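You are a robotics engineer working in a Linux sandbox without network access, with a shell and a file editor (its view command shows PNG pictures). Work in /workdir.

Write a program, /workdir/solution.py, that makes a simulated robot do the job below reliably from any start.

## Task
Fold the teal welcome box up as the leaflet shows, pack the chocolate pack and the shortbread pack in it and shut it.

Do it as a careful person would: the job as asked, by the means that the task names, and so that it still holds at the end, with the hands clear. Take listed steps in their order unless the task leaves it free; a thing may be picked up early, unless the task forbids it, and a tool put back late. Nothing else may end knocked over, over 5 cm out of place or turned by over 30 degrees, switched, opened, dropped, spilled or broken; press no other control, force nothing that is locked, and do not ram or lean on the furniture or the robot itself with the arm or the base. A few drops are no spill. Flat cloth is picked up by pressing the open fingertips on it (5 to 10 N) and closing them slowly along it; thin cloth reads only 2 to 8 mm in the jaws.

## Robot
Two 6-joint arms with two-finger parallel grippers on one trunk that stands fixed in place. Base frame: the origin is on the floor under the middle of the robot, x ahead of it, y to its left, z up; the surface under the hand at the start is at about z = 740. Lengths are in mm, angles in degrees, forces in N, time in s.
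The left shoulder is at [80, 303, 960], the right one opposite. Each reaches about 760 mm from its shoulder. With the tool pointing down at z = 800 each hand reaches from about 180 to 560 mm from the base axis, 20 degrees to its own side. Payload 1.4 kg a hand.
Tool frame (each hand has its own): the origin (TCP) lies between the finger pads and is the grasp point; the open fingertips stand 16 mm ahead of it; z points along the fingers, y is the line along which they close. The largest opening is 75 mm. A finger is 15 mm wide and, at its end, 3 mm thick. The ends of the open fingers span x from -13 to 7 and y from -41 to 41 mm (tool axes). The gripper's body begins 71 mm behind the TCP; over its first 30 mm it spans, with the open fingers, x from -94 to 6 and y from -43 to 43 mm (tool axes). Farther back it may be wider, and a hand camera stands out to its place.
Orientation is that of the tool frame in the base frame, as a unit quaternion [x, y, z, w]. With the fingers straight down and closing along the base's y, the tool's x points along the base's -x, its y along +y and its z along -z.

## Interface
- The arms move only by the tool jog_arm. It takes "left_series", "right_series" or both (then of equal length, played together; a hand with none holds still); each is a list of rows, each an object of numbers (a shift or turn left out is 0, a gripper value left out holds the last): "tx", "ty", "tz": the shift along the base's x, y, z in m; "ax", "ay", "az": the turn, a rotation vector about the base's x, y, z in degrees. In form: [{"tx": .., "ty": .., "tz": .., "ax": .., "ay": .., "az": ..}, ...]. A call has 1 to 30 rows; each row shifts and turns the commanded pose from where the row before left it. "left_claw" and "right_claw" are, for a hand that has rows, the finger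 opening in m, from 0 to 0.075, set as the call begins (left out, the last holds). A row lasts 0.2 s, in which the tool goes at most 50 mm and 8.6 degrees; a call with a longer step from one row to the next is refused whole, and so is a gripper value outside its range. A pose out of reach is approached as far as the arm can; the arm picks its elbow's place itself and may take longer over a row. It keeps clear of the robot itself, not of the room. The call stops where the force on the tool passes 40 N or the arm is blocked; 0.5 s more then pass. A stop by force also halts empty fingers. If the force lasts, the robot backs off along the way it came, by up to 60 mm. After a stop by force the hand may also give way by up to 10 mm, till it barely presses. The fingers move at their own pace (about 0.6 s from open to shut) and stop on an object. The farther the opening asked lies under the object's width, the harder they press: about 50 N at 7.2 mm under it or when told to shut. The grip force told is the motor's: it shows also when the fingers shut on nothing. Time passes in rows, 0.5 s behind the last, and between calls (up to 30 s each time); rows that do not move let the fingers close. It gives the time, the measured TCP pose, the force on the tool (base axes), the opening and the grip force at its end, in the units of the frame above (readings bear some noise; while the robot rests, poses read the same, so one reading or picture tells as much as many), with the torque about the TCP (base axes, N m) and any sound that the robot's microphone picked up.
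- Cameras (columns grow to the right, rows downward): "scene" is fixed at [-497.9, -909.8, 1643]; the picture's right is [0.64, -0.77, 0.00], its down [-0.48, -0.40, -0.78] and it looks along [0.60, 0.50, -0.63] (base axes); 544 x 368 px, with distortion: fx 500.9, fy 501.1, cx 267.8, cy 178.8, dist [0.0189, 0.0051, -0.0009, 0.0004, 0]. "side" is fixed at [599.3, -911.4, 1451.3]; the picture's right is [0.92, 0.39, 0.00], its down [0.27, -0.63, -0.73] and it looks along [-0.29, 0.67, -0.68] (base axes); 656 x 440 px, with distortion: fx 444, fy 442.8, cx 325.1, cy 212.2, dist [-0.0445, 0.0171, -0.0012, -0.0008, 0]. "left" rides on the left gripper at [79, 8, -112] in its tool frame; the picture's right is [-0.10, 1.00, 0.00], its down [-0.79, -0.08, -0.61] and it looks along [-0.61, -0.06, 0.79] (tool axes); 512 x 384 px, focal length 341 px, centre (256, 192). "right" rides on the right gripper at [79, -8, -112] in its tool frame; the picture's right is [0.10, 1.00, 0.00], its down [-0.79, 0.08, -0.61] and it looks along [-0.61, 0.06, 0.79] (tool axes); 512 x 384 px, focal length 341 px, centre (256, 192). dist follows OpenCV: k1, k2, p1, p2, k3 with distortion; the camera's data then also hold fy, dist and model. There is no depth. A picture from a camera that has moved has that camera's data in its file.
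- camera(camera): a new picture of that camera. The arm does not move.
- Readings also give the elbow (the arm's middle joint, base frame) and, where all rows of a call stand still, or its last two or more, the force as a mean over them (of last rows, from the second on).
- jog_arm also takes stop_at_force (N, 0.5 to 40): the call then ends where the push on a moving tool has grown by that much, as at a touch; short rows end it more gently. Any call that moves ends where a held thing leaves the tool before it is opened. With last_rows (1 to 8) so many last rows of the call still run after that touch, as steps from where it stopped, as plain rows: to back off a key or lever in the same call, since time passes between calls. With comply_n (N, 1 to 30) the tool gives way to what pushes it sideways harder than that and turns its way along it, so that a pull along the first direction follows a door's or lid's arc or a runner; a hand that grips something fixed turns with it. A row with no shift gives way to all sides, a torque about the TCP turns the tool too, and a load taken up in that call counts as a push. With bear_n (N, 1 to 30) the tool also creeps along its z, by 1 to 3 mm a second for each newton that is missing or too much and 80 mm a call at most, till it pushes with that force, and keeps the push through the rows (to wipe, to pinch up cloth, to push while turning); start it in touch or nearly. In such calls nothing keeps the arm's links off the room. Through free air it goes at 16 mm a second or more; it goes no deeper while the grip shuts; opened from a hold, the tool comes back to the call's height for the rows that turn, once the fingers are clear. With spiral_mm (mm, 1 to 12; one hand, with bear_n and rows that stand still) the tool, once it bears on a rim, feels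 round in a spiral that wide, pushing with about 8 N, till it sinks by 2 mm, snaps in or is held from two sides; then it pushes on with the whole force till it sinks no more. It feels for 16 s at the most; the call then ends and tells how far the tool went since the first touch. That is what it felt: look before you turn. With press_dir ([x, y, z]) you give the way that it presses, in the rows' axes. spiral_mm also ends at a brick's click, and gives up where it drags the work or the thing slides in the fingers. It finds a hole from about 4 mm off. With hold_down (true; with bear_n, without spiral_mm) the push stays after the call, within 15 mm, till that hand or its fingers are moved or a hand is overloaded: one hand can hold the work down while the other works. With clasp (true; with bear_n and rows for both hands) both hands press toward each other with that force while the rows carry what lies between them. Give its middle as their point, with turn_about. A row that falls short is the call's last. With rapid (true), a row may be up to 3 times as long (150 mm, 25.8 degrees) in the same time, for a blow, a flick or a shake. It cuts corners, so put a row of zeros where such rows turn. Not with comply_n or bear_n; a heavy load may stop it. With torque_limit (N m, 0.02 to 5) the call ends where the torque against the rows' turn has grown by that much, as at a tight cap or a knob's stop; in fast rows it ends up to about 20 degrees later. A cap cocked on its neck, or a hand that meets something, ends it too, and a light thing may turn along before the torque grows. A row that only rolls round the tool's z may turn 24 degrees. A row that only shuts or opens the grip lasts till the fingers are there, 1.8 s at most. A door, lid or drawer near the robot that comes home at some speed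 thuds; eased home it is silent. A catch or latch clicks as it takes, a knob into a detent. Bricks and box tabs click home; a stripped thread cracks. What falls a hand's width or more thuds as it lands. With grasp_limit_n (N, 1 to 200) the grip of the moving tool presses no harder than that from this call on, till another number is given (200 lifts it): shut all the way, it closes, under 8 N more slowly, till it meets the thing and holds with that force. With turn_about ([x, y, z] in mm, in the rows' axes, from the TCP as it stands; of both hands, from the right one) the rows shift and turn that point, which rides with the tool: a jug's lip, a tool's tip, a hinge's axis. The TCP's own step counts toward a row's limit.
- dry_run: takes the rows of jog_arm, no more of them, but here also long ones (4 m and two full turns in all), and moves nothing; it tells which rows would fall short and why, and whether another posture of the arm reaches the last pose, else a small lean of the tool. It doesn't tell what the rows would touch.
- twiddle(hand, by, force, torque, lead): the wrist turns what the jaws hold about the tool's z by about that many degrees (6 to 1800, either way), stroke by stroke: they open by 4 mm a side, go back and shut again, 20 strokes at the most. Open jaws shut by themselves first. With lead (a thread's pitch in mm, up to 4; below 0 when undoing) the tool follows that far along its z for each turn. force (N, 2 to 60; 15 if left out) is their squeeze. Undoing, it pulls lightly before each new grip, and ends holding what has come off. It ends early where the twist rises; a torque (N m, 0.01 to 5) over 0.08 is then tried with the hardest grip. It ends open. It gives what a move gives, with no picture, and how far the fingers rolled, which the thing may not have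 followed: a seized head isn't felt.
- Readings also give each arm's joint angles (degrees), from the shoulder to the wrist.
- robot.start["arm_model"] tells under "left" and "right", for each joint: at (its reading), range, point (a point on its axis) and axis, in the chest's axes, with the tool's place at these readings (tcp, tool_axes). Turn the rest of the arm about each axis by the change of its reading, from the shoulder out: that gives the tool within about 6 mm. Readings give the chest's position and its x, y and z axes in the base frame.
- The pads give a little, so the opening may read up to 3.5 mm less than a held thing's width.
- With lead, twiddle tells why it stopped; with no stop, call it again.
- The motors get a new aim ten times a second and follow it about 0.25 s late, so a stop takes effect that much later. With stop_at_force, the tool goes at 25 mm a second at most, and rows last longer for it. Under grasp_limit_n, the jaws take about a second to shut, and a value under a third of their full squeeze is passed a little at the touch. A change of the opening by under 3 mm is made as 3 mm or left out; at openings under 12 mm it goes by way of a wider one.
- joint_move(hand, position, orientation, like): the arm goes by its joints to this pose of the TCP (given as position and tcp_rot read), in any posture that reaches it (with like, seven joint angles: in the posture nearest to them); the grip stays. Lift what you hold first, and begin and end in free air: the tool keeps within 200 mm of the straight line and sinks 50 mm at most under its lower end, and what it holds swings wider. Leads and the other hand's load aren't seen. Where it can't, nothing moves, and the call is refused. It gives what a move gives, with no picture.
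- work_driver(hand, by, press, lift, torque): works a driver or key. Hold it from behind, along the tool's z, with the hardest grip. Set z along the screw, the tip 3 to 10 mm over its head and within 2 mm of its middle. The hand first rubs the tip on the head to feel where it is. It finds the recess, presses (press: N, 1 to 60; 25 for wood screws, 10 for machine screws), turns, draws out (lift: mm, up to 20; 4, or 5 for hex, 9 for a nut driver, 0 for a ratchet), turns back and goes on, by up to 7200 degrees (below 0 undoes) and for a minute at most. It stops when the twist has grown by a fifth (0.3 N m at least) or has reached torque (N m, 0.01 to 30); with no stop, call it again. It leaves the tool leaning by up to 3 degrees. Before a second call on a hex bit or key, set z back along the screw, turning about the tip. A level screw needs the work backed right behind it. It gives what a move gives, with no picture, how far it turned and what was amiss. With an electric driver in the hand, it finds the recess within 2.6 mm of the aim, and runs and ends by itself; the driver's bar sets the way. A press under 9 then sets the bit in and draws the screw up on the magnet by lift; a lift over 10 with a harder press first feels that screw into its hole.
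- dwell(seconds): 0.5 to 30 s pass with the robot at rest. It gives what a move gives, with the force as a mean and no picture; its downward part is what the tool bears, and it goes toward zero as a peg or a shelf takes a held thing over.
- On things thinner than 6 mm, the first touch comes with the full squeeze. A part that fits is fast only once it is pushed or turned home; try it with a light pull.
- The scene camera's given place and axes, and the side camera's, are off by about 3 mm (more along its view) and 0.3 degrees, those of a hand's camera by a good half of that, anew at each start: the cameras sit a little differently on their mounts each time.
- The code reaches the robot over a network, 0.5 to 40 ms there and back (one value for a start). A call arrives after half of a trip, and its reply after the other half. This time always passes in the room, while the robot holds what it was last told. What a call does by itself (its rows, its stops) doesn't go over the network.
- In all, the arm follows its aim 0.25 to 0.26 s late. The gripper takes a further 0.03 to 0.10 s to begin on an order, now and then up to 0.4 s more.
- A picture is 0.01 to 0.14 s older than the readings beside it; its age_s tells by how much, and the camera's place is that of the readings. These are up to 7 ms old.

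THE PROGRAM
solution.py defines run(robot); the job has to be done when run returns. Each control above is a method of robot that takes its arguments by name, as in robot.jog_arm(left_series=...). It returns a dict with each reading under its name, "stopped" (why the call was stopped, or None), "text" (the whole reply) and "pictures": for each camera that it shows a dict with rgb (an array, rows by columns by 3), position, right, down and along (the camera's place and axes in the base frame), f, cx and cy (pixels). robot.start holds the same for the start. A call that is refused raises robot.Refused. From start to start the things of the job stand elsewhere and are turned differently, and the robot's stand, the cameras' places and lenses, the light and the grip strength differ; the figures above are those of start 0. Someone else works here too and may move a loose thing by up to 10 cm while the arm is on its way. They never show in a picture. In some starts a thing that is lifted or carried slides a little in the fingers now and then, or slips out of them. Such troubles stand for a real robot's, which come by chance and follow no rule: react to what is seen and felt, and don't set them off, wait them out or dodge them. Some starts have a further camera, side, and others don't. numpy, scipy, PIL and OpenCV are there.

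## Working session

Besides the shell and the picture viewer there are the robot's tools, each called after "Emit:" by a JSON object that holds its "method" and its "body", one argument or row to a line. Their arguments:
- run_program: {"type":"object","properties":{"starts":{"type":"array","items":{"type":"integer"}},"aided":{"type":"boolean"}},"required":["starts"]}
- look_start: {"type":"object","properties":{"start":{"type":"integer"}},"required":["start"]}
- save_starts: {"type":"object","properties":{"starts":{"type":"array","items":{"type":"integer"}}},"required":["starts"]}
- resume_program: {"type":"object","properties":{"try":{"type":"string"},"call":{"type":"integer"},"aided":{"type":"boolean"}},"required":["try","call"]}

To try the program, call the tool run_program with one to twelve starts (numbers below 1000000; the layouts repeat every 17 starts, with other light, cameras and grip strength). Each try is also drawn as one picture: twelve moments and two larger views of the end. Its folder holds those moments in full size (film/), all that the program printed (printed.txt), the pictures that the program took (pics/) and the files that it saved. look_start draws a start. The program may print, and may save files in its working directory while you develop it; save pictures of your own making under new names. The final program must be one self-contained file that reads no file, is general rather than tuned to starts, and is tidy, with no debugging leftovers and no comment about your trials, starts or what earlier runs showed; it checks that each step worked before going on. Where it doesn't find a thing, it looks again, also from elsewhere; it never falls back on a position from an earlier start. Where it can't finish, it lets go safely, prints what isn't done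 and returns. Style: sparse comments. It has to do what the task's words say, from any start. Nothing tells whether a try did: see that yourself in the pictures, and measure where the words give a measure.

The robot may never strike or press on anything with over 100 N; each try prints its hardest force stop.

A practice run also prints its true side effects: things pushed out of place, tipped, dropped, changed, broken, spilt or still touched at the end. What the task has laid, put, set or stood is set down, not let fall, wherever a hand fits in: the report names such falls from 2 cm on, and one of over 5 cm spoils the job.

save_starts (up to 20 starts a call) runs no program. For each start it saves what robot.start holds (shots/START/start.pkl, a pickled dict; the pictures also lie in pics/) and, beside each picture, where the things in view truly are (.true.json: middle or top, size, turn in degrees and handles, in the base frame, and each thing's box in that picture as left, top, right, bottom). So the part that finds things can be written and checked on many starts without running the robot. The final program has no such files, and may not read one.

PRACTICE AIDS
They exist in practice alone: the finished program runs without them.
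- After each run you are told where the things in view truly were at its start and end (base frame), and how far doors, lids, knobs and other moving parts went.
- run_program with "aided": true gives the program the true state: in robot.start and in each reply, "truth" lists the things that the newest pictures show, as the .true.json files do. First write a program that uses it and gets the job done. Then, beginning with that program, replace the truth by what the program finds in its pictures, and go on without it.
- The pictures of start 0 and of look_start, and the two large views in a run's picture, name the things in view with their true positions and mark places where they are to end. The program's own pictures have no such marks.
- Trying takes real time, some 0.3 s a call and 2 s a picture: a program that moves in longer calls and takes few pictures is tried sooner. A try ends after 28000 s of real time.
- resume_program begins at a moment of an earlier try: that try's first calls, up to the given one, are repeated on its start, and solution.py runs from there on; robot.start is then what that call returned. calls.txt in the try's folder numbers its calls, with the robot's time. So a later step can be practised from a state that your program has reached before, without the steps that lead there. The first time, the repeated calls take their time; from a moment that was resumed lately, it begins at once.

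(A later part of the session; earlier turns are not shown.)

Emit:
{"method": "run_program", "body": {
  "starts": [0,1,2,3,4,5],
  "aided": true
}}

```text
start 0: the program ran to its end; ended at 2328 s after 1180 calls; force stops 0; side effects: none; picture: runs/086_start0/film.png
truly, at the start (base frame, mm): teal welcome box middle [335.0, -311.0, 741.0], turned 161.0 degrees; chocolate pack middle [460.0, -28.0, 749.0], turned -41.0 degrees; teal welcome box inside top [334.0, -313.0, 743.0], turned 161.0 degrees; shortbread pack middle [263.0, 21.0, 750.0], turned -44.0 degrees; teal welcome box back wall middle [300.0, -411.0, 741.0], turned to -0.0 degrees (shut 90.0, open 0.0); teal welcome box right back ear middle [190.0, -372.0, 741.0], turned to 0.0 degrees (shut 90.0, open 0.0); teal welcome box right side middle [225.0, -272.0, 741.0], turned to 0.0 degrees (shut 90.0, open 0.0); teal welcome box lid middle [266.0, -507.0, 741.0], turned to 0.0 degrees (shut 90.0, open 0.0); teal welcome box right lid wing middle [165.0, -474.0, 741.0], turned to 0.0 degrees (shut 90.0, open 0.0); teal welcome box left back ear middle [409.0, -449.0, 741.0], turned to 0.0 degrees (shut 90.0, open 0.0); teal welcome box left side middle [445.0, -350.0, 741.0], turned to 0.0 degrees (shut 90.0, open 0.0); teal welcome box front wall middle [370.0, -211.0, 741.0], turned to -0.0 degrees (shut 90.0, open 0.0); teal welcome box right front ear middle [261.0, -171.0, 741.0], turned to -0.0 degrees (shut 90.0, open 0.0); teal welcome box left lid wing middle [365.0, -545.0, 741.0], turned to 0.0 degrees (shut 90.0, open 0.0); teal welcome box wall top middle [380.0, -185.0, 741.0], turned to -0.0 degrees (shut 90.0, open 0.0); teal welcome box lid flap middle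 [234.0, -598.0, 741.0], turned to 0.0 degrees (shut 90.0, open 0.0)
truly, at the end (base frame, mm): teal welcome box middle [389.0, -1.0, 741.0], turned 170.0 degrees; chocolate pack middle [490.0, 322.0, 749.0], turned 0.0 degrees; teal welcome box inside top [388.0, -2.0, 743.0], turned 170.0 degrees; shortbread pack middle [353.0, 323.0, 750.0], turned 0.0 degrees; teal welcome box right front ear middle [334.0, 94.0, 772.0], turned to 78.2 degrees (shut 90.0, open 0.0); teal welcome box inner wall middle [409.0, 115.0, 786.0], turned to 59.3 degrees (shut 90.0, open 0.0); teal welcome box front wall middle [406.0, 102.0, 751.0], turned to 21.8 degrees (shut 90.0, open 0.0); teal welcome box right side middle [292.0, 16.0, 765.0], turned to 75.3 degrees (shut 90.0, open 0.0); teal welcome box wall top middle [410.0, 126.0, 763.0], turned to 41.2 degrees (shut 90.0, open 0.0); teal welcome box left front ear middle [469.0, 71.0, 770.0], turned to 77.3 degrees (shut 90.0, open 0.0); teal welcome box right back ear middle [304.0, -69.0, 772.0], turned to 82.6 degrees (shut 90.0, open 0.0); teal welcome box left side middle [483.0, -17.0, 766.0], turned to 81.2 degrees (shut 90.0, open 0.0); teal welcome box back wall middle [371.0, -105.0, 744.0], turned to 5.5 degrees (shut 90.0, open 0.0); teal welcome box left back ear middle [443.0, -100.0, 770.0], turned to 67.7 degrees (shut 90.0, open 0.0); teal welcome box lid flap middle [339.0, -287.0, 776.0], turned to 62.4 degrees (shut 90.0, open 0.0); teal welcome box lid middle [354.0, -204.0, 752.0], turned to -1.3 degrees (shut 90.0, open 0.0)
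truly, parts that move: teal welcome box back wall turns from 90 (shut) to 0 (open) degrees: -0 at the start, -1.9 to 85.9 on the way, 5.5 at the end; teal welcome box right back ear turns from 90 (shut) to 0 (open) degrees: 0 at the start, -1.2 to 140.7 on the way, 82.6 at the end; teal welcome box right side turns from 90 (shut) to 0 (open) degrees: 0 at the start, 0 to 127.4 on the way, 75.3 at the end; teal welcome box lid turns from 90 (shut) to 0 (open) degrees: 0 at the start, -5.6 to 6.6 on the way, -1.3 at the end; teal welcome box right lid wing turns from 90 (shut) to 0 (open) degrees: 0 at the start, 0 to 149.4 on the way, 89 at the end; teal welcome box left back ear turns from 90 (shut) to 0 (open) degrees: 0 at the start, -6.8 to 141.8 on the way, 67.7 at the end; teal welcome box left side turns from 90 (shut) to 0 (open) degrees: 0 at the start, 0 to 139 on the way, 81.2 at the end; teal welcome box front wall turns from 90 (shut) to 0 (open) degrees: -0 at the start, -0.3 to 91.6 on the way, 21.8 at the end

start 1: the program ran to its end; ended at 1636 s after 859 calls; force stops 1, the hardest at 40 N; side effects: none; picture: runs/086_start1/film.png
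truly, at the start (base frame, mm): teal welcome box middle [432.0, -22.0, 741.0], turned -169.0 degrees; chocolate pack middle [491.0, 357.0, 749.0], turned 123.0 degrees; teal welcome box inside top [432.0, -24.0, 743.0], turned -169.0 degrees; shortbread pack middle [310.0, 301.0, 750.0], turned -127.0 degrees; teal welcome box right lid wing middle [369.0, -250.0, 741.0], turned to 0.0 degrees (shut 90.0, open 0.0); teal welcome box lid flap middle [492.0, -320.0, 741.0], turned to 0.0 degrees (shut 90.0, open 0.0); teal welcome box lid middle [473.0, -226.0, 741.0], turned to 0.0 degrees (shut 90.0, open 0.0); teal welcome box right back ear middle [339.0, -149.0, 741.0], turned to 0.0 degrees (shut 90.0, open 0.0); teal welcome box back wall middle [453.0, -127.0, 741.0], turned to -0.0 degrees (shut 90.0, open 0.0); teal welcome box left lid wing middle [577.0, -208.0, 741.0], turned to 0.0 degrees (shut 90.0, open 0.0); teal welcome box right side middle [318.0, -45.0, 741.0], turned to 0.0 degrees (shut 90.0, open 0.0); teal welcome box left back ear middle [566.0, -103.0, 741.0], turned to 0.0 degrees (shut 90.0, open 0.0)
truly, at the end (base frame, mm): teal welcome box middle [409.0, -51.0, 741.0], turned 180.0 degrees; chocolate pack middle [491.0, 357.0, 749.0], turned 123.0 degrees; teal welcome box inside top [409.0, -53.0, 743.0], turned 180.0 degrees; shortbread pack middle [310.0, 301.0, 750.0], turned -127.0 degrees; teal welcome box right side middle [311.0, -50.0, 765.0], turned to 73.9 degrees (shut 90.0, open 0.0); teal welcome box right front ear middle [339.0, 31.0, 773.0], turned to 83.7 degrees (shut 90.0, open 0.0); teal welcome box right back ear middle [337.0, -132.0, 773.0], turned to 82.2 degrees (shut 90.0, open 0.0); teal welcome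 box inner wall middle [410.0, 64.0, 779.0], turned to 72.5 degrees (shut 90.0, open 0.0); teal welcome box lid flap middle [408.0, -301.0, 871.0], turned to 61.7 degrees (shut 90.0, open 0.0); teal welcome box front wall middle [410.0, 54.0, 749.0], turned to 17.1 degrees (shut 90.0, open 0.0); teal welcome box left front ear middle [478.0, 33.0, 771.0], turned to 77.7 degrees (shut 90.0, open 0.0); teal welcome box back wall middle [409.0, -153.0, 755.0], turned to 34.0 degrees (shut 90.0, open 0.0); teal welcome box left side middle [505.0, -51.0, 766.0], turned to 79.5 degrees (shut 90.0, open 0.0); teal welcome box left back ear middle [478.0, -133.0, 771.0], turned to 82.8 degrees (shut 90.0, open 0.0); teal welcome box right lid wing middle [302.0, -240.0, 812.0], turned to 0.4 degrees (shut 90.0, open 0.0); teal welcome box lid middle [408.0, -238.0, 810.0], turned to -1.6 degrees (shut 90.0, open 0.0)
truly, parts that move: teal welcome box right lid wing turns from 90 (shut) to 0 (open) degrees: 0 at the start, 0 to 0.5 on the way, 0.4 at the end; teal welcome box lid flap turns from 90 (shut) to 0 (open) degrees: 0 at the start, -1.8 to 106.4 on the way, 61.7 at the end; teal welcome box lid turns from 90 (shut) to 0 (open) degrees: 0 at the start, -1.7 to 5 on the way, -1.6 at the end; teal welcome box right back ear turns from 90 (shut) to 0 (open) degrees: 0 at the start, -2.2 to 140.9 on the way, 82.2 at the end; teal welcome box back wall turns from 90 (shut) to 0 (open) degrees: -0 at the start, -1.9 to 86.2 on the way, 34 at the end; teal welcome box left lid wing turns from 90 (shut) to 0 (open) degrees: 0 at the start, 0 to 0.3 on the way, 0.2 at the end; teal welcome box right side turns from 90 (shut) to 0 (open) degrees: 0 at the start, 0 to 127.3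 on the way, 73.9 at the end; teal welcome box left back ear turns from 90 (shut) to 0 (open) degrees: 0 at the start, -6.1 to 141.9 on the way, 82.8 at the end

start 2: the program ran to its end; ended at 2474 s after 1254 calls; force stops 0; side effects: none; picture: runs/086_start2/film.png
truly, at the start (base frame, mm): teal welcome box middle [427.0, -183.0, 741.0], turned 157.0 degrees; chocolate pack middle [610.0, 145.0, 749.0], turned 57.0 degrees; teal welcome box inside top [426.0, -185.0, 743.0], turned 157.0 degrees; shortbread pack middle [475.0, 169.0, 750.0], turned -95.0 degrees; teal welcome box back wall middle [385.0, -281.0, 741.0], turned to -0.0 degrees (shut 90.0, open 0.0); teal welcome box right back ear middle [278.0, -234.0, 741.0], turned to 0.0 degrees (shut 90.0, open 0.0); teal welcome box right side middle [320.0, -137.0, 741.0], turned to 0.0 degrees (shut 90.0, open 0.0); teal welcome box lid middle [345.0, -373.0, 741.0], turned to -0.0 degrees (shut 90.0, open 0.0); teal welcome box right lid wing middle [246.0, -335.0, 741.0], turned to 0.0 degrees (shut 90.0, open 0.0); teal welcome box left back ear middle [491.0, -326.0, 741.0], turned to 0.0 degrees (shut 90.0, open 0.0); teal welcome box left side middle [533.0, -229.0, 741.0], turned to 0.0 degrees (shut 90.0, open 0.0); teal welcome box left lid wing middle [441.0, -418.0, 741.0], turned to 0.0 degrees (shut 90.0, open 0.0); teal welcome box front wall middle [469.0, -85.0, 741.0], turned to -0.0 degrees (shut 90.0, open 0.0); teal welcome box right front ear middle [362.0, -38.0, 741.0], turned to -0.0 degrees (shut 90.0, open 0.0); teal welcome box wall top middle [480.0, -60.0, 741.0], turned to -0.0 degrees (shut 90.0, open 0.0); teal welcome box lid flap middle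 [307.0, -462.0, 741.0], turned to 0.0 degrees (shut 90.0, open 0.0)
truly, at the end (base frame, mm): teal welcome box middle [394.0, 8.0, 741.0], turned 171.0 degrees; chocolate pack middle [488.0, 329.0, 749.0], turned -1.0 degrees; teal welcome box inside top [394.0, 6.0, 743.0], turned 171.0 degrees; shortbread pack middle [350.0, 329.0, 750.0], turned 179.0 degrees; teal welcome box lid flap middle [349.0, -272.0, 808.0], turned to 62.2 degrees (shut 90.0, open 0.0); teal welcome box lid middle [362.0, -193.0, 771.0], turned to -0.7 degrees (shut 90.0, open 0.0); teal welcome box right lid wing middle [276.0, -178.0, 790.0], turned to 91.5 degrees (shut 90.0, open 0.0); teal welcome box left lid wing middle [448.0, -206.0, 790.0], turned to 88.3 degrees (shut 90.0, open 0.0); teal welcome box back wall middle [377.0, -96.0, 747.0], turned to 13.9 degrees (shut 90.0, open 0.0); teal welcome box right back ear middle [310.0, -61.0, 772.0], turned to 83.2 degrees (shut 90.0, open 0.0); teal welcome box left back ear middle [453.0, -84.0, 773.0], turned to 82.3 degrees (shut 90.0, open 0.0); teal welcome box right side middle [297.0, 24.0, 765.0], turned to 74.2 degrees (shut 90.0, open 0.0); teal welcome box left side middle [491.0, -8.0, 765.0], turned to 73.4 degrees (shut 90.0, open 0.0); teal welcome box wall top middle [415.0, 135.0, 759.0], turned to 71.2 degrees (shut 90.0, open 0.0); teal welcome box right front ear middle [338.0, 99.0, 773.0], turned to 85.1 degrees (shut 90.0, open 0.0); teal welcome box inner wall middle [411.0, 112.0, 756.0], turned to 106.4 degrees (shut 90.0, open 0.0)
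truly, parts that move: teal welcome box back wall turns from 90 (shut) to 0 (open) degrees: -0 at the start, -2 to 84.8 on the way, 13.9 at the end; teal welcome box right back ear turns from 90 (shut) to 0 (open) degrees: 0 at the start, -5 to 142.8 on the way, 83.2 at the end; teal welcome box right side turns from 90 (shut) to 0 (open) degrees: 0 at the start, 0 to 135.6 on the way, 74.2 at the end; teal welcome box lid turns from 90 (shut) to 0 (open) degrees: -0 at the start, -5.4 to 7.3 on the way, -0.7 at the end; teal welcome box right lid wing turns from 90 (shut) to 0 (open) degrees: 0 at the start, 0 to 153.5 on the way, 91.5 at the end; teal welcome box left back ear turns from 90 (shut) to 0 (open) degrees: 0 at the start, -6.8 to 141.3 on the way, 82.3 at the end; teal welcome box left side turns from 90 (shut) to 0 (open) degrees: 0 at the start, 0 to 139.2 on the way, 73.4 at the end; teal welcome box left lid wing turns from 90 (shut) to 0 (open) degrees: 0 at the start, 0 to 148.5 on the way, 88.3 at the end

start 3: the program ran to its end; ended at 2521 s after 1274 calls; force stops 0; side effects: none; picture: runs/086_start3/film.png
truly, at the start (base frame, mm): teal welcome box middle [265.0, -176.0, 741.0], turned 147.0 degrees; chocolate pack middle [357.0, 145.0, 749.0], turned 165.0 degrees; teal welcome box inside top [264.0, -177.0, 743.0], turned 147.0 degrees; shortbread pack middle [207.0, 174.0, 750.0], turned 28.0 degrees; teal welcome box left side middle [363.0, -238.0, 741.0], turned to 0.0 degrees (shut 90.0, open 0.0); teal welcome box left front ear middle [420.0, -148.0, 741.0], turned to -0.0 degrees (shut 90.0, open 0.0); teal welcome box front wall middle [322.0, -86.0, 741.0], turned to -0.0 degrees (shut 90.0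, open 0.0); teal welcome box wall top middle [337.0, -63.0, 741.0], turned to -0.0 degrees (shut 90.0, open 0.0); teal welcome box left back ear middle [305.0, -327.0, 741.0], turned to 0.0 degrees (shut 90.0, open 0.0); teal welcome box inner wall middle [352.0, -40.0, 741.0], turned to -0.0 degrees (shut 90.0, open 0.0); teal welcome box back wall middle [207.0, -266.0, 741.0], turned to -0.0 degrees (shut 90.0, open 0.0); teal welcome box right front ear middle [225.0, -23.0, 741.0], turned to -0.0 degrees (shut 90.0, open 0.0); teal welcome box right side middle [167.0, -113.0, 741.0], turned to 0.0 degrees (shut 90.0, open 0.0); leaflet middle [622.0, -258.0, 873.0], turned -88.0 degrees; teal welcome box left lid wing middle [241.0, -410.0, 741.0], turned to 0.0 degrees (shut 90.0, open 0.0); teal welcome box lid middle [153.0, -351.0, 741.0], turned to -0.0 degrees (shut 90.0, open 0.0)
truly, at the end (base frame, mm): teal welcome box middle [404.0, 5.0, 741.0], turned 171.0 degrees; chocolate pack middle [488.0, 325.0, 749.0], turned 180.0 degrees; teal welcome box inside top [403.0, 3.0, 743.0], turned 171.0 degrees; shortbread pack middle [347.0, 325.0, 750.0], turned 0.0 degrees; teal welcome box right front ear middle [347.0, 101.0, 773.0], turned to 74.4 degrees (shut 90.0, open 0.0); teal welcome box inner wall middle [423.0, 123.0, 786.0], turned to 56.6 degrees (shut 90.0, open 0.0); teal welcome box front wall middle [420.0, 108.0, 750.0], turned to 20.9 degrees (shut 90.0, open 0.0); teal welcome box wall top middle [424.0, 132.0, 762.0], turned to 40.5 degrees (shut 90.0, open 0.0); teal welcome box right side middle [307.0, 21.0, 765.0], turned to 74.7 degrees (shut 90.0, open 0.0); teal welcome box left front ear middle [485.0, 79.0, 771.0], turned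 to 74.1 degrees (shut 90.0, open 0.0); teal welcome box left side middle [499.0, -10.0, 766.0], turned to 78.3 degrees (shut 90.0, open 0.0); teal welcome box right back ear middle [319.0, -67.0, 772.0], turned to 76.9 degrees (shut 90.0, open 0.0); teal welcome box back wall middle [387.0, -100.0, 743.0], turned to 4.6 degrees (shut 90.0, open 0.0); teal welcome box left back ear middle [459.0, -89.0, 771.0], turned to 78.5 degrees (shut 90.0, open 0.0); teal welcome box lid flap middle [357.0, -283.0, 773.0], turned to 62.0 degrees (shut 90.0, open 0.0); teal welcome box lid middle [370.0, -199.0, 750.0], turned to -1.1 degrees (shut 90.0, open 0.0)
truly, parts that move: teal welcome box left side turns from 90 (shut) to 0 (open) degrees: 0 at the start, 0 to 131.7 on the way, 78.3 at the end; teal welcome box left front ear turns from 90 (shut) to 0 (open) degrees: -0 at the start, -0.1 to 132.2 on the way, 74.1 at the end; teal welcome box front wall turns from 90 (shut) to 0 (open) degrees: -0 at the start, -12.3 to 92.7 on the way, 20.9 at the end; teal welcome box wall top turns from 90 (shut) to 0 (open) degrees: -0 at the start, -0 to 89.8 on the way, 40.5 at the end; teal welcome box left back ear turns from 90 (shut) to 0 (open) degrees: 0 at the start, 0 to 141.8 on the way, 78.5 at the end; teal welcome box inner wall turns from 90 (shut) to 0 (open) degrees: -0 at the start, -0 to 122.6 on the way, 56.6 at the end; teal welcome box back wall turns from 90 (shut) to 0 (open) degrees: -0 at the start, -1.9 to 84.7 on the way, 4.6 at the end; teal welcome box right front ear turns from 90 (shut) to 0 (open) degrees: -0 at the start, -2.1 to 142 on the way, 74.4 at the end

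start 4: the program ran to its end; ended at 1530 s after 808 calls; force stops 0; side effects: none; picture: runs/086_start4/film.png
truly, at the start (base frame, mm): teal welcome box middle [427.0, -196.0, 741.0], turned -169.0 degrees; chocolate pack middle [655.0, 51.0, 749.0], turned -86.0 degrees; teal welcome box inside top [427.0, -198.0, 743.0], turned -169.0 degrees; shortbread pack middle [401.0, 183.0, 750.0], turned -120.0 degrees; teal welcome box right side middle [313.0, -218.0, 741.0], turned to 0.0 degrees (shut 90.0, open 0.0); teal welcome box right back ear middle [332.0, -322.0, 741.0], turned to 0.0 degrees (shut 90.0, open 0.0); teal welcome box right front ear middle [293.0, -112.0, 741.0], turned to -0.0 degrees (shut 90.0, open 0.0); teal welcome box back wall middle [446.0, -301.0, 741.0], turned to -0.0 degrees (shut 90.0, open 0.0); teal welcome box front wall middle [407.0, -92.0, 741.0], turned to -0.0 degrees (shut 90.0, open 0.0); teal welcome box wall top middle [402.0, -65.0, 741.0], turned to -0.0 degrees (shut 90.0, open 0.0); teal welcome box inner wall middle [397.0, -38.0, 741.0], turned to 0.0 degrees (shut 90.0, open 0.0); teal welcome box right lid wing middle [361.0, -423.0, 741.0], turned to 0.0 degrees (shut 90.0, open 0.0); teal welcome box left side middle [541.0, -175.0, 741.0], turned to 0.0 degrees (shut 90.0, open 0.0); teal welcome box lid middle [465.0, -400.0, 741.0], turned to 0.0 degrees (shut 90.0, open 0.0); teal welcome box left back ear middle [560.0, -279.0, 741.0], turned to 0.0 degrees (shut 90.0, open 0.0); teal welcome box left front ear middle [521.0, -70.0, 741.0], turned to -0.0 degrees (shut 90.0, open 0.0)
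truly, at the end (base frame, mm): teal welcome box middle [424.0, -8.0, 741.0], turned -173.0 degrees; chocolate pack middle [485.0, 335.0, 749.0], turned -1.0 degrees; teal welcome box inside top [424.0, -10.0, 743.0], turned -173.0 degrees; shortbread pack middle [345.0, 334.0, 750.0], turned 180.0 degrees; teal welcome box wall top middle [409.0, 115.0, 771.0], turned to 44.7 degrees (shut 90.0, open 0.0); teal welcome box inner wall middle [412.0, 95.0, 787.0], turned to 70.7 degrees (shut 90.0, open 0.0); teal welcome box front wall middle [412.0, 94.0, 755.0], turned to 32.7 degrees (shut 90.0, open 0.0); teal welcome box right front ear middle [345.0, 65.0, 773.0], turned to 82.1 degrees (shut 90.0, open 0.0); teal welcome box left front ear middle [480.0, 84.0, 770.0], turned to 77.1 degrees (shut 90.0, open 0.0); teal welcome box right side middle [327.0, -20.0, 765.0], turned to 74.7 degrees (shut 90.0, open 0.0); teal welcome box left side middle [519.0, 3.0, 766.0], turned to 81.8 degrees (shut 90.0, open 0.0); teal welcome box lid flap middle [454.0, -256.0, 871.0], turned to 62.4 degrees (shut 90.0, open 0.0); teal welcome box right lid wing middle [342.0, -209.0, 812.0], turned to 0.2 degrees (shut 90.0, open 0.0); teal welcome box right back ear middle [363.0, -97.0, 772.0], turned to 83.0 degrees (shut 90.0, open 0.0); teal welcome box left back ear middle [501.0, -81.0, 770.0], turned to 82.6 degrees (shut 90.0, open 0.0); teal welcome box back wall middle [436.0, -109.0, 755.0], turned to 33.8 degrees (shut 90.0, open 0.0)
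truly, parts that move: teal welcome box right side turns from 90 (shut) to 0 (open) degrees: 0 at the start, 0 to 127.5 on the way, 74.7 at the end; teal welcome box right back ear turns from 90 (shut) to 0 (open) degrees: 0 at the start, -1.2 to 141.9 on the way, 83 at the end; teal welcome box right front ear turns from 90 (shut) to 0 (open) degrees: -0 at the start, -3.8 to 139.5 on the way, 82.1 at the end; teal welcome box back wall turns from 90 (shut) to 0 (open) degrees: -0 at the start, -2.3 to 84.9 on the way, 33.8 at the end; teal welcome box front wall turns from 90 (shut) to 0 (open) degrees: -0 at the start, -0.5 to 91.5 on the way, 32.7 at the end; teal welcome box wall top turns from 90 (shut) to 0 (open) degrees: -0 at the start, -0.2 to 80.4 on the way, 44.7 at the end; teal welcome box inner wall turns from 90 (shut) to 0 (open) degrees: 0 at the start, -0.2 to 125.3 on the way, 70.7 at the end; teal welcome box right lid wing turns from 90 (shut) to 0 (open) degrees: 0 at the start, 0 to 0.3 on the way, 0.2 at the end

start 5: the program ran to its end; ended at 2794 s after 1433 calls; force stops 0; side effects: none; picture: runs/086_start5/film.png
truly, at the start (base frame, mm): teal welcome box middle [496.0, -5.0, 741.0], turned -175.0 degrees; chocolate pack middle [496.0, 297.0, 749.0], turned -41.0 degrees; teal welcome box inside top [496.0, -7.0, 743.0], turned -175.0 degrees; shortbread pack middle [352.0, 258.0, 750.0], turned -127.0 degrees; teal welcome box right front ear middle [372.0, 93.0, 741.0], turned to -0.0 degrees (shut 90.0, open 0.0); teal welcome box right lid wing middle [407.0, -223.0, 741.0], turned to 0.0 degrees (shut 90.0, open 0.0); teal welcome box inner wall middle [483.0, 156.0, 741.0], turned to 0.0 degrees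 (shut 90.0, open 0.0); teal welcome box wall top middle [485.0, 129.0, 741.0], turned to -0.0 degrees (shut 90.0, open 0.0); teal welcome box lid flap middle [520.0, -308.0, 741.0], turned to 0.0 degrees (shut 90.0, open 0.0); teal welcome box front wall middle [487.0, 101.0, 741.0], turned to -0.0 degrees (shut 90.0, open 0.0); teal welcome box right side middle [380.0, -14.0, 741.0], turned to 0.0 degrees (shut 90.0, open 0.0); teal welcome box lid middle [512.0, -212.0, 741.0], turned to 0.0 degrees (shut 90.0, open 0.0); teal welcome box right back ear middle [389.0, -120.0, 741.0], turned to 0.0 degrees (shut 90.0, open 0.0); teal welcome box left front ear middle [603.0, 111.0, 741.0], turned to -0.0 degrees (shut 90.0, open 0.0); teal welcome box back wall middle [504.0, -111.0, 741.0], turned to -0.0 degrees (shut 90.0, open 0.0)
truly, at the end (base frame, mm): teal welcome box middle [373.0, -185.0, 741.0], turned -179.0 degrees; chocolate pack middle [404.0, -179.0, 752.0], turned -88.0 degrees; teal welcome box inside top [373.0, -187.0, 743.0], turned -179.0 degrees; shortbread pack middle [334.0, -183.0, 753.0], turned 91.0 degrees; teal welcome box lid flap middle [375.0, -325.0, 937.0], turned to 64.1 degrees (shut 90.0, open 0.0); teal welcome box lid middle [375.0, -321.0, 850.0], turned to 31.1 degrees (shut 90.0, open 0.0); teal welcome box right lid wing middle [285.0, -305.0, 858.0], turned to 81.6 degrees (shut 90.0, open 0.0); teal welcome box left lid wing middle [461.0, -302.0, 858.0], turned to 91.9 degrees (shut 90.0, open 0.0); teal welcome box right back ear middle [303.0, -268.0, 772.0], turned to 83.1 degrees (shut 90.0, open 0.0); teal welcome box back wall middle [374.0, -284.0, 759.0], turned to 44.3 degrees (shut 90.0, open 0.0); teal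 welcome box left back ear middle [443.0, -265.0, 771.0], turned to 83.8 degrees (shut 90.0, open 0.0); teal welcome box right side middle [275.0, -187.0, 765.0], turned to 75.5 degrees (shut 90.0, open 0.0); teal welcome box left side middle [469.0, -184.0, 766.0], turned to 79.5 degrees (shut 90.0, open 0.0); teal welcome box right front ear middle [301.0, -99.0, 772.0], turned to 71.7 degrees (shut 90.0, open 0.0); teal welcome box left front ear middle [439.0, -100.0, 771.0], turned to 77.9 degrees (shut 90.0, open 0.0); teal welcome box inner wall middle [371.0, -64.0, 779.0], turned to 64.2 degrees (shut 90.0, open 0.0)
truly, parts that move: teal welcome box right front ear turns from 90 (shut) to 0 (open) degrees: -0 at the start, -0 to 141.5 on the way, 71.7 at the end; teal welcome box right lid wing turns from 90 (shut) to 0 (open) degrees: 0 at the start, 0 to 146.9 on the way, 81.6 at the end; teal welcome box inner wall turns from 90 (shut) to 0 (open) degrees: 0 at the start, -1 to 124.5 on the way, 64.2 at the end; teal welcome box wall top turns from 90 (shut) to 0 (open) degrees: -0 at the start, -0.2 to 88.5 on the way, 43.1 at the end; teal welcome box lid flap turns from 90 (shut) to 0 (open) degrees: 0 at the start, -0.1 to 109.7 on the way, 64.1 at the end; teal welcome box front wall turns from 90 (shut) to 0 (open) degrees: -0 at the start, -1.7 to 91.6 on the way, 12.7 at the end; teal welcome box right side turns from 90 (shut) to 0 (open) degrees: 0 at the start, 0 to 127.5 on the way, 75.5 at the end; teal welcome box lid turns from 90 (shut) to 0 (open) degrees: 0 at the start, -10.8 to 61 on the way, 31.1 at the end
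```

```bash
cd /workdir; for d in $(ls -d runs/* | tail -6); do echo "== $d"; grep -E "TROUBLE|LOOP|END|^cpu|Error|withdraw" $d/log.txt | cut -c1-200; done
```

```text
== runs/086_start0
913 TROUBLE  the front was missed T 389,-1 y170 
969 TROUBLE  the front was missed T 389,-1 y170 
1029 TROUBLE  the front was missed T 389,-1 y170 
1082 TROUBLE  the front was missed T 389,-1 y170 
1131 TROUBLE  the front was missed T 389,-1 y170 
1180 TROUBLE  the front was missed T 389,-1 y170 
END the front was missed
cpu 311 calls 1180 time 2328.3
== runs/086_start1
201 TROUBLE  stopped in row 1 (left hand): the arm was blocked (hand on something outside) T 354,-12 y-179 side-=32
490 TROUBLE  stopped in row 1 (left hand): the force on the tool passed its limit at 40 N (the readings are from after the stop) T 390,-13 y180 top=0 inner=4
712 TROUBLE  the back is not to be seen T 399,21 y179 z755 t9 
784 TROUBLE  the front was missed T 405,-12 y179 fear-=78 front=16 inner=72
831 TROUBLE  the front was missed T 409,-33 y179 fear+=84 fear-=78 front=16 top=45 inner=72
859 TROUBLE  the box is not to be seen where it was T 409,-51 y180 
END the box is not to be seen where it was
cpu 164 calls 859 time 1636.1
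== runs/086_start2
955 TROUBLE  the front was missed T 390,2 y168 
1011 TROUBLE  the front was missed T 391,4 y167 
1071 TROUBLE  the front was missed T 393,7 y169 fear+=84 fear-=78 front=18 top=50 inner=72
1186 TROUBLE  the front was missed T 394,8 y171 
1237 TROUBLE  the front was missed T 394,8 y171 
1254 LOOP  back T 394,8 y171 
cpu 319 calls 1254 time 2474.2
== runs/086_start3
429 TROUBLE  stopped in row 1 (right hand): the held thing left the tool T 421,-25 y168 z743 t1 side+=101 fear+=30 front=-4 top=2
1065 TROUBLE  the front was missed T 404,-3 y169 
1119 TROUBLE  the front was missed T 404,5 y171 
1173 TROUBLE  the front was missed T 404,5 y171 
1225 TROUBLE  the front was missed T 404,5 y171 
1274 TROUBLE  the front was missed T 404,5 y171 
END the front was missed
cpu 396 calls 1274 time 2521.3
== runs/086_start4
279 TROUBLE  stopped in row 1 (right hand): the arm was blocked (hand on something outside) T 369,-19 y-179 side-=53
715 TROUBLE  the front was missed T 419,-181 y176 front=40
745 TROUBLE  the front was missed T 426,-11 y-173 front=33 top=44 inner=70
766 TROUBLE  the front was missed T 424,-14 y-173 
787 TROUBLE  the front was missed T 423,-8 y-173 front=33
808 TROUBLE  the front was missed T 424,-8 y-173 front=33
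END the front was missed
cpu 156 calls 808 time 1530.3
== runs/086_start5
219 TROUBLE  stopped in row 1 (right hand): the arm was blocked T 364,-25 y-179 side-=52
1181 TROUBLE  the fingers have slipped off the front wall T 400,12 y174 
1268 TROUBLE  the fingers have slipped off the front wall T 386,-63 y177 
1340 TROUBLE  the fingers have slipped off the front wall T 373,-125 y-180 
1413 TROUBLE  the right hand has no free way to [ 385. -368.  981.] T 373,-186 y-179 
1433 TROUBLE  the right hand has no free way to [ 290. -400.  990.] T 373,-185 y-179 
END the right hand has no free way to [ 290. -400.  990.]
cpu 285 calls 1433 time 2794.4
```

```bash
cd /workdir; for s in 0 1 2; do echo "=== $s"; awk '/roll the inner/{f=1} f' runs/086_start$s/log.txt | grep -vE '^look|checkpoint| nip|bear| over |short [0-9-]*\]|sight|clamp (47|40|33|27)' | cut -c1-210 | sed 's/  */ /g' | head -42; done
```

```text
=== 0
556 roll the inner wall in (28, 55) ('right', 60, 20, 180) 0.76 T 369,-10 y-160 
564 stood tip [ 60.4 -72.7 59.7] w 53.8 T 369,-10 y-160 fear+=98 fear-=95 front=92 top=11 inner=63
568 roll 92 [ 55. -46.4 55.9] f 7.3 short 4 T 369,-10 y-160 side+=78 inner=77
572 roll 104 [ 55.8 -48.4 49. ] f 12.1 short 3 T 368,-10 y-160 side+=81 top=14 inner=86
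573 roll 116 [ 56. -53.4 41.3] f 12.0 short -1 T 368,-10 y-160 fear+=90 fear-=89 front=89 top=17 inner=100
574 roll 128 [ 55.8 -54.7 38.1] f 12.2 short 1 T 368,-10 y-160 top=19 inner=103
575 roll 140 [ 56.8 -58.7 33.9] f 12.2 short 0 T 368,-10 y-160 side+=83 top=22 inner=107
580 clamp 21 tip [ 60. -74.3 26. ] w 21.6 7.7 T 367,-7 y-160 top=32 inner=122
581 clamp 15 tip [ 58.2 -76.6 24.4] w 16.3 8.5 T 367,-7 y-160 top=40 inner=124
 ! 582 jog_arm stopped in row 2 (left hand): the held thing left the tool; the commanded pose is now the measured one
582 clamp 10 tip [ 59.1 -79.8 24.1] w 11.3 6.1 T 367,-7 y-160 side+=88 top=53 inner=121
583 waited tip [ 59.2 -79.8 24.3] w 11.3 5.0 T 367,-7 y-160 
586 down 7 tip [ 62.9 -79.7 16.2] w 10.8 3.9 [2.4 1.9 6.9] T 367,-7 y-160 top=56
588 down 14 tip [ 63.2 -79.3 14.5] w 10.6 2.7 [ 1.7 3.2 13.3] T 367,-7 y-160 top=58 inner=119
590 down 20 tip [ 63.6 -79.4 12.8] w 10.8 3.5 [ 1.3 3.1 20. ] T 367,-7 y-160 top=64 inner=113
592 down 24 tip [ 63.6 -79.5 11.5] w 10.8 3.5 [ 1.2 4.6 23.4] T 367,-7 y-160 top=69 inner=109
594 down 27 tip [ 63.7 -79.6 11. ] w 10.6 3.4 [-1.8 6.2 26.8] T 367,-8 y-160 
596 down 30 tip [ 64.7 -79.9 9.7] w 10.6 3.2 [ 0.7 5.4 29.2] T 367,-8 y-160 
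598 down 30 tip [ 64.8 -81.1 9.3] w 8.9 27.8 [ 0.5 5.8 29.8] T 367,-8 y-160 top=72
 ! 599 jog_arm heard: click, click
600 down 30 tip [ 64.4 -80.3 6.8] w 10.1 2.1 [ 0.9 4.3 29.1] heard: click, click T 367,-8 y-160 side+=89 top=90 inner=90
605 off tip [ 58.5 -79. 130.3] w 37.9 T 367,-8 y-160 
607 move the box ('left', -1, 0, 0, {'place': array([400. , 10. , 3.1])}) None 1 T 367,-8 y-160 
611 shut tip [ 4. -80.2 26.8] w 9.1 35.3 T 367,-9 y-160 side-=89 inner=92
612 stage 1 tip [-57. -76.9 26.8] w 9.1 T 400,3 y-180 
620 shut tip [ -6. -83.4 31.6] w 8.9 36.3 T 401,9 y-180 inner=94
 seen back 27 true 28 in 2
628 take hold of the flap ('right', 1, -45, 0, {'back': 50, 'flap': 0}) ('left', -1, 0, 0, {}) 0.75 T 400,8 y180 
632 shut tip [ 5.3 -78.7 24.9] w 8.9 35.0 T 400,7 y180 inner=100
638 shut tip [ -5.9 278.6 117.3] w 2.2 49.7 T 402,4 y180 flap=18
640 stage 2 tip [ -6. 83.9 229.9] w 2.2 T 401,3 y179 back=86 lid=7
642 stage 3 tip [ -3.4 230.3 178.8] w 2.2 T 400,2 y179 lid=1
643 stage 4 tip [ -5.2 224. 144. ] w 2.2 T 401,2 y179 back=37 flap=108
645 stage 5 tip [ -3.9 229.9 162.5] w 2.2 T 400,2 y179 flap=67
 seen back 37 true 38 in 2
 seen flap 62 true 63 in 2
654 move the box ('left', -1, 0, 0, {'place': array([420. , 20. , 3.3])}) None 1 T 399,11 y179 
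658 shut tip [ 5. -79.5 26.8] w 8.9 35.5 T 399,13 y179 
659 stage 1 tip [ -5. -78.8 27.2] w 8.9 T 419,12 y-173 
663 turn the wing+ ('right', -1, 45, 222, {'wing+': 110}) ('left', -1, 0, 0, {}) 0.66 T 420,12 y-173 
666 shut tip [ 4.3 -79.9 24.5] w 8.9 36.4 T 420,13 y-173 inner=104
672 shut tip [100.9 177.9 103.5] w 1.9 49.6 T 424,8 y-172 back=34 wing+=57
=== 1
613 roll the inner wall in (28, 55) ('right', 60, 20, 180) 0.78 T 381,6 y-161 
620 stood tip [ 62.5 -73. 59.3] w 53.5 T 381,6 y-161 fear+=99 fear-=94 front=92 top=4 inner=71
625 roll 92 [ 57.1 -46.1 56.2] f 9.4 short 4 T 381,6 y-161 side+=78 inner=84
629 roll 104 [ 58.4 -48.2 50.5] f 15.1 short 5 T 381,6 y-161 side+=81 top=7 inner=91
631 roll 116 [ 57.4 -55.7 34.7] f 15.1 short -7 T 381,6 y-161 side+=83 fear+=90 fear-=90 front=90 top=15 inner=114
632 roll 128 [ 57.5 -56.8 32.2] f 14.1 short -5 T 381,6 y-161 top=20
633 roll 140 [ 59.8 -61.2 28.2] f 13.0 short -6 T 381,6 y-161 top=27
 ! 638 jog_arm stopped in row 2 (left hand): the held thing left the tool; the commanded pose is now the measured one
638 clamp 21 tip [ 59.8 -73.4 22.8] w 22.4 1.3 T 380,8 y-161 top=34
 ! 640 jog_arm stopped in row 2 (left hand): the held thing left the tool; the commanded pose is now the measured one
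640 clamp 15 tip [ 60.6 -77.8 22.9] w 14.0 8.2 T 380,8 y-161 side+=87 top=47
642 clamp 10 tip [ 59.9 -79.2 20.5] w 10.1 13.3 T 380,8 y-161 top=54
643 waited tip [ 59.6 -80.1 18.2] w 9.8 3.3 T 380,9 y-161 top=58 inner=120
 ! 644 jog_arm stopped in row 1 (left hand): the held thing left the tool; the commanded pose is now the measured one
644 down 7 tip [ 59.8 -80.6 19.8] w 9.8 3.4 [-1. 1. 0.5] T 380,9 y-161 
647 down 14 tip [ 63.6 -78.5 14.4] w 9.8 4.3 [ 2.2 3. 16.5] T 379,8 y-160 
649 down 20 tip [ 64.5 -78.2 12.3] w 9.8 4.4 [ 3.6 1.2 19.9] T 379,8 y-160 top=69 inner=110
 ! 651 dwell heard: click, click
651 down 24 tip [ 65.7 -78.7 10. ] w 9.8 4.2 [ 3.1 2.6 23.2] heard: click, click T 379,8 y-160 top=80 inner=100
656 off tip [ 61.1 -76.1 130.7] w 37.5 T 382,-4 y-160 
658 move the box ('left', -1, 0, 0, {'place': array([400. , 10. , 3.1])}) None 1 T 382,-4 y-160 
662 shut tip [ 5.3 -77.8 26.9] w 8.7 34.4 T 380,3 y-161 side-=89 top=78 inner=102
663 stage 1 tip [-39.2 -79.3 27.7] w 8.7 T 396,12 y-180 
671 shut tip [ -5.1 -80.5 27.9] w 8.7 54.3 T 396,16 y-180 top=77
 seen back 33 true 34 in 2
679 take hold of the flap ('right', 1, -45, 0, {'back': 50, 'flap': 0}) ('left', -1, 0, 0, {}) 0.75 T 399,16 y180 
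684 shut tip [ 5.9 -78. 24.9] w 8.4 53.4 T 399,15 y180 inner=110
690 shut tip [ -6.2 268.2 133.2] w 2.0 60.6 T 401,10 y180 flap=15
692 stage 2 tip [ -4.6 92.1 223.8] w 2.0 T 400,5 y180 back=86 lid=5
694 stage 3 tip [ -2.4 234.9 174.4] w 2.0 T 399,5 y179 lid=1
697 stage 5 tip [ -3.5 238.2 156.1] w 2.0 T 400,5 y180 flap=64
712 TROUBLE the back is not to be seen T 399,21 y179 z755 t9 
722 review [-73. -51. -15. 190. 66. -41. 5. 22.] T 400,21 y179 side+=82 side-=82 fear+=84 fear-=82 front=53 top=43 inner=68
 seen back 36 true 37 in 2
 seen lid 1 true -1 in 2
 seen flap 61 true 62 in 2
728 move the box ('left', -1, 0, 0, {'place': array([420. , 20. , 3.3])}) None 1 T 400,21 y179 
732 shut tip [ 2.6 -87.2 27.3] w 2.8 2.3 T 402,-23 y178 side+=75 fear+=76 fear-=78 front=2 top=38 inner=65 back=34
746 move the box ('left', -1, 0, 0, {'place': array([420. , 20. , 3.3])}) None 1 T 402,-23 y178 
749 shut tip [ 5.2 -79. 28.3] w 3.6 0.0 T 402,-22 y178 
760 move the box ('left', -1, 0, 0, {'place': array([420. , 20. , 3.3])}) None 1 T 403,-20 y178 
763 shut tip [ 4.2 -80.8 26.9] w 3.1 0.0 T 403,-20 y178 top=42 inner=72
=== 2
605 roll the inner wall in (28, 55) ('right', 60, 20, 180) 1 T 389,-3 y-160 
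613 stood tip [ 58.7 -67.6 58.7] w 53.9 T 389,-3 y-160 fear+=97 fear-=96 front=92 top=12 inner=67
616 roll 92 [ 53.3 -41.3 56.3] f 5.7 short 5 T 389,-3 y-160 inner=78
620 roll 104 [ 53.8 -43.7 48.4] f 11.2 short 4 T 389,-3 y-160 inner=90
621 roll 116 [ 53.4 -48.4 38.5] f 11.0 short -1 T 389,-3 y-160 side+=82 fear+=90 fear-=89 front=89 top=17 inner=103
622 roll 128 [ 53.4 -50.1 35.7] f 11.4 short 2 T 389,-3 y-160 top=19 inner=106
623 roll 140 [ 55.7 -54. 30.7] f 11.7 short 2 T 389,-3 y-160 top=22 inner=109
 ! 626 jog_arm stopped in row 2 (left hand): the held thing left the tool; the commanded pose is now the measured one
 ! 628 jog_arm stopped in row 2 (left hand): the held thing left the tool; the commanded pose is now the measured one
630 clamp 21 tip [ 56.8 -73.7 24.9] w 20.5 7.0 T 387,-1 y-160 top=32 inner=125
631 clamp 15 tip [ 55.2 -76.9 23.7] w 15.8 7.8 T 387,-1 y-160 top=42
632 clamp 10 tip [ 55.4 -78.9 22.6] w 11.2 7.4 T 387,-1 y-160 top=52 inner=122
633 waited tip [ 55.9 -79.6 21.3] w 10.5 3.1 T 387,-1 y-160 side+=88 top=56 inner=120
635 down 7 tip [ 58.7 -79.3 15.6] w 10.5 3.2 [2.3 0.6 7.1] T 387,-1 y-160 
637 down 14 tip [ 59.3 -78.5 13.9] w 10.2 2.1 [ 2.1 0.1 14.9] T 387,-1 y-160 top=60 inner=118
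639 down 20 tip [ 59.3 -79. 12.1] w 10.2 2.3 [ 2.5 0.8 19.9] T 387,-1 y-160 top=69 inner=110
641 down 24 tip [ 59.4 -78.7 11.5] w 10.2 2.2 [ 0.3 3.6 24.8] T 387,-1 y-160 
643 down 27 tip [ 59.8 -79.1 11. ] w 10.2 1.8 [ 0.4 2.9 25.6] T 387,-1 y-160 
645 down 30 tip [ 61.5 -80.4 8.8] w 10.2 2.5 [-0.9 4. 29.6] T 387,-1 y-160 
647 down 30 tip [ 61.6 -81.4 8.9] w 8.7 38.4 [-0.1 2.8 30.3] T 387,-1 y-160 
 ! 648 jog_arm heard: click, click
649 down 30 tip [ 61. -78.8 7.5] w 10.5 1.2 [-0.2 1.9 28.9] heard: click, click T 388,-3 y-160 top=88 inner=92
654 off tip [ 54. -79.4 131.4] w 38.4 T 388,-2 y-160 
656 move the box ('left', -1, 0, 0, {'place': array([400. , 10. , 3.1])}) None 1 T 388,-2 y-160 
660 shut tip [ 3.2 -79.1 28.4] w 9.0 38.9 T 388,-2 y-160 side-=89
661 stage 1 tip [-40.8 -80.6 27.8] w 9.0 T 403,9 y-179 
669 shut tip [-10.1 -70.2 18.7] w 9.0 39.3 T 404,3 y-180 
 seen back 27 true 28 in 2
677 take hold of the flap ('right', 1, -45, 0, {'back': 50, 'flap': 0}) ('left', -1, 0, 0, {}) 0.75 T 401,8 y-180 
681 shut tip [ 2.9 -77.3 28. ] w 8.7 39.8 T 401,5 y-180 inner=100
687 shut tip [ -7.2 281.6 121.9] w 1.9 55.4 T 402,1 y179 flap=16
689 stage 2 tip [ -7.7 85.2 229.1] w 1.9 T 402,0 y180 back=85 lid=7
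691 stage 3 tip [ -4.7 237. 179.1] w 1.9 T 400,-1 y179 lid=1 flap=2
692 stage 4 tip [ -7.5 226. 137. ] w 1.9 T 402,-2 y-180 back=35 flap=108
694 stage 5 tip [ -4.1 235.9 158.1] w 1.9 T 400,-3 y179 flap=68
 seen back 37 true 38 in 2
 seen flap 62 true 63 in 2
703 move the box ('left', -1, 0, 0, {'place': array([420. , 20. , 3.3])}) None 1 T 398,7 y179 
707 shut tip [ 3.5 -79.7 27.2] w 8.7 38.9 T 398,5 y179 inner=103 lid=-0
708 stage 1 tip [ -8.4 -95.7 27.7] w 8.7 T 421,21 y-173 
712 turn the wing+ ('right', -1, 45, 222, {'wing+': 110}) ('left', -1, 30, 0, {}) 0.93 T 421,21 y-173 
715 shut tip [ -6. -78. 31.4] w 8.7 38.4 T 423,19 y-173 
```

```bash
cd /workdir; for s in 0 1 2 3 4 5; do echo "=== $s"; awk '/click, click/{f=1} f' runs/086_start$s/log.txt | grep -E 'top=|inner=|front=|heard|TROUBLE|take hold|turn the|move the box|lay the|bend the|roll the' | sed -E "s/\{.*\}//; s/T [0-9-]+,[0-9-]+ y[0-9-]+//; s/  +/ /g; s/^look ([0-9]+).*\|/look \1/" | cut -c1-110 | awk '{print} /front=[0-7]?[0-9]( |$)/{exit}' | tail -22; done
```

```text
=== 0
600 down 30 tip [ 64.4 -80.3 6.8] w 10.1 2.1 [ 0.9 4.3 29.1] heard: click, click side+=89 top=90 inner=90
607 move the box ('left', -1, 0, 0, ) None 1 
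611 shut tip [ 4. -80.2 26.8] w 9.1 35.3 side-=89 inner=92
look 616 top=87
616 roll the tray over ('right', -1, 30, 0, ) None 1 
620 shut tip [ -6. -83.4 31.6] w 8.9 36.3 inner=94
622 roll tip [ -3.2 50.2 159. ] w 9.1 [69.2 0.6 -0.3] z816 t66 bear+=88 bear-=88 top=84 inner=97 back=66
look 628 bear+=83 bear-=83 top=81 back=28
628 take hold of the flap ('right', 1, -45, 0, ) 0.75 
632 shut tip [ 5.3 -78.7 24.9] w 8.9 35.0 inner=100
look 652 top=78 inner=102 flap=63
654 move the box ('left', -1, 0, 0, ) None 1 
663 turn the wing+ ('right', -1, 45, 222, ) 0.66 
666 shut tip [ 4.3 -79.9 24.5] w 8.9 36.4 inner=104
look 682 top=75 wing+=61
684 move the box ('left', -1, 0, 0, ) None 1 
688 shut tip [ 7.5 -79.1 24.6] w 8.6 35.5 inner=105
693 turn the wing- ('right', 1, -60, 222, ) 0.66 
look 712 top=72 lid=-2 wing-=64
714 lay the lid down (0, 10) ('left', -1, 30, 0, ) 1 
718 shut tip [ -6.6 -80. 28.9] w 8.6 36.1 inner=108
look 728 side+=84 side-=84 fear+=83 fear-=83 front=54 top=47 inner=65 back=5
=== 1
 ! 651 dwell heard: click, click
651 down 24 tip [ 65.7 -78.7 10. ] w 9.8 4.2 [ 3.1 2.6 23.2] heard: click, click top=80 inner=100
658 move the box ('left', -1, 0, 0, ) None 1 
662 shut tip [ 5.3 -77.8 26.9] w 8.7 34.4 side-=89 top=78 inner=102
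667 roll the tray over ('right', -1, 30, 0, ) None 0.88 
671 shut tip [ -5.1 -80.5 27.9] w 8.7 54.3 top=77
673 roll tip [ -7.4 80.1 162.5] w 8.7 [79.7 -0.7 -0.1] z822 t79 bear+=89 bear-=89 top=73 inner=107 back=79
look 679 bear+=83 bear-=84 top=71 back=34
679 take hold of the flap ('right', 1, -45, 0, ) 0.75 
684 shut tip [ 5.9 -78. 24.9] w 8.4 53.4 inner=110
look 704 z754 t9 side+=85 side-=85 front=78 top=44 inner=70 lid=-1 flap=62
=== 2
 ! 648 jog_arm heard: click, click
649 down 30 tip [ 61. -78.8 7.5] w 10.5 1.2 [-0.2 1.9 28.9] heard: click, click top=88 inner=92
656 move the box ('left', -1, 0, 0, ) None 1 
look 665 top=85 inner=94
665 roll the tray over ('right', -1, 30, 0, ) None 1 
671 roll tip [ -7.8 55.3 156.2] w 8.7 [69.4 1.3 0.4] z817 t67 bear+=88 bear-=88 top=83 inner=98 back=67
look 677 bear+=84 bear-=83 top=81 back=28
677 take hold of the flap ('right', 1, -45, 0, ) 0.75 
681 shut tip [ 2.9 -77.3 28. ] w 8.7 39.8 inner=100
look 701 bear-=85 top=78 back=38 flap=63
703 move the box ('left', -1, 0, 0, ) None 1 
707 shut tip [ 3.5 -79.7 27.2] w 8.7 38.9 inner=103 lid=-0
712 turn the wing+ ('right', -1, 45, 222, ) 0.93 
look 731 top=74 inner=105 wing+=62
733 move the box ('left', -1, 0, 0, ) None 1 
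742 turn the wing- ('right', 1, -60, 222, ) 0.47 
745 shut tip [ 5.1 -80. 27.3] w 8.7 38.4 inner=107
look 761 top=71 wing-=63
763 lay the lid down (0, 10) ('left', -1, 30, 0, ) 1 
767 shut tip [ -6.5 -76.8 30.2] w 8.7 39.5 inner=109
look 777 side+=84 side-=84 fear+=84 fear-=83 front=53 top=46 inner=66 back=7
=== 3
 ! 686 jog_arm heard: click, click
687 down 30 tip [ 67.1 -81.2 6.7] w 10.5 1.4 [ 1.8 4.3 28.7] heard: click, click top=90 inner=90
694 roll the tray over ('right', -1, 30, 0, ) None 1 
698 shut tip [ -5.6 -79.7 28.3] w 8.9 38.3 side-=89 inner=92
700 roll tip [ -3.5 53.5 158.1] w 8.9 [69.4 0.1 0.3] z816 t66 bear+=88 bear-=88 top=83 inner=98 back=66
look 706 bear+=82 bear-=83 top=80 back=27
706 move the box ('left', -1, 0, 0, ) None 1 
710 shut tip [ 4.8 -77.9 28.1] w 8.9 27.5 inner=100
715 take hold of the flap ('right', 1, -45, 0, ) 0.75 
look 738 top=76 inner=103 flap=63
740 move the box ('left', -1, 0, 0, ) None 1 
749 turn the wing+ ('right', -1, 60, 245, ) 0.08 
752 shut tip [ 4.9 -77.4 25.1] w 8.9 28.3 inner=105
look 768 top=74 back=38 lid=-2 wing+=73
770 move the box ('left', -1, 0, 0, ) None 1 
779 turn the wing- ('right', 1, -60, 222, ) 1 
782 shut tip [ -7.5 -75.5 29.7] w 8.9 29.1 inner=106 back=36
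802 lay the lid down (0, 10) ('left', -1, 30, 0, ) 1 
look 816 bear+=78 top=72 back=2
816 move the box ('left', -1, 0, 0, ) None 1 
820 shut tip [ 5.2 -74.9 26.4] w 8.9 27.6 inner=108
look 825 side+=83 side-=83 fear+=84 fear-=83 front=55 top=46 inner=64 back=11
=== 4
 ! 610 jog_arm heard: click, click
611 down 24 tip [ 63.9 -77.1 9.3] w 10.4 3.6 [-1.6 5.4 23.5] heard: click, click side+=89 top=80 inner=99
619 move the box ('left', -1, 0, 0, ) None 1 
623 shut tip [ 4.6 -74. 27. ] w 8.7 45.6 side-=89 top=79 inner=102
628 roll the tray over ('right', -1, 30, 0, ) None 1 
632 shut tip [ -4.3 -76.6 28.5] w 8.7 37.4 top=77 inner=104
634 roll tip [ -4.4 51.6 160.2] w 9.0 [69.4 -0.4 0.8] z817 t67 bear+=88 bear-=88 top=75 inner=105 back=68
look 640 bear+=84 bear-=83 top=72 inner=107 back=29
640 take hold of the flap ('right', 1, -45, 0, ) 0.74 
look 664 side+=82 side-=82 fear+=82 fear-=82 bear+=84 front=53 top=43 inner=67 lid=-1 flap=63
=== 5
625 down 30 tip [ 66.2 -78.3 8.3] w 9.9 0.2 [ 0.4 4.2 30.2] heard: click, click side+=89 top=88 inner=92
632 move the box ('left', -1, 0, 0, ) None 1 
636 shut tip [ 5.6 -79.6 25.9] w 8.8 48.1 side-=89 top=86 inner=94
look 641 top=85
641 roll the tray over ('right', -1, 30, 0, ) None 1 
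645 shut tip [ -3.7 -79.2 26.8] w 8.8 39.8 inner=96
647 roll tip [ -3.3 51.2 157.3] w 8.8 [69.1 0. 0.3] z817 t67 bear+=88 bear-=88 top=82 inner=98 back=67
look 653 bear+=83 bear-=84 top=80 back=29
653 take hold of the flap ('right', 1, -30, 25, ) 0.74 
657 shut tip [ 6.9 -75.5 26.5] w 8.8 39.8 inner=100
look 677 top=78 flap=63
679 move the box ('left', -1, 0, 0, ) None 1 
683 shut tip [ 6.2 -78.7 28.1] w 8.7 40.1 inner=102 back=38
688 turn the wing+ ('right', -1, 45, 222, ) 0.75 
look 707 top=74 inner=104 back=38 lid=-2 wing+=63
709 move the box ('left', -1, 0, 0, ) None 1 
718 turn the wing- ('right', 1, -60, 222, ) 0.64 
721 shut tip [ 6.6 -78.3 26.3] w 8.6 41.0 inner=106
look 737 top=72 wing-=63
739 lay the lid down (0, 10) ('left', -1, 30, 0, ) 1 
743 shut tip [ -5.9 -78.1 29.5] w 8.6 41.0 inner=109
look 753 side+=83 side-=83 fear+=84 fear-=82 front=54 top=46 inner=65 back=6
```

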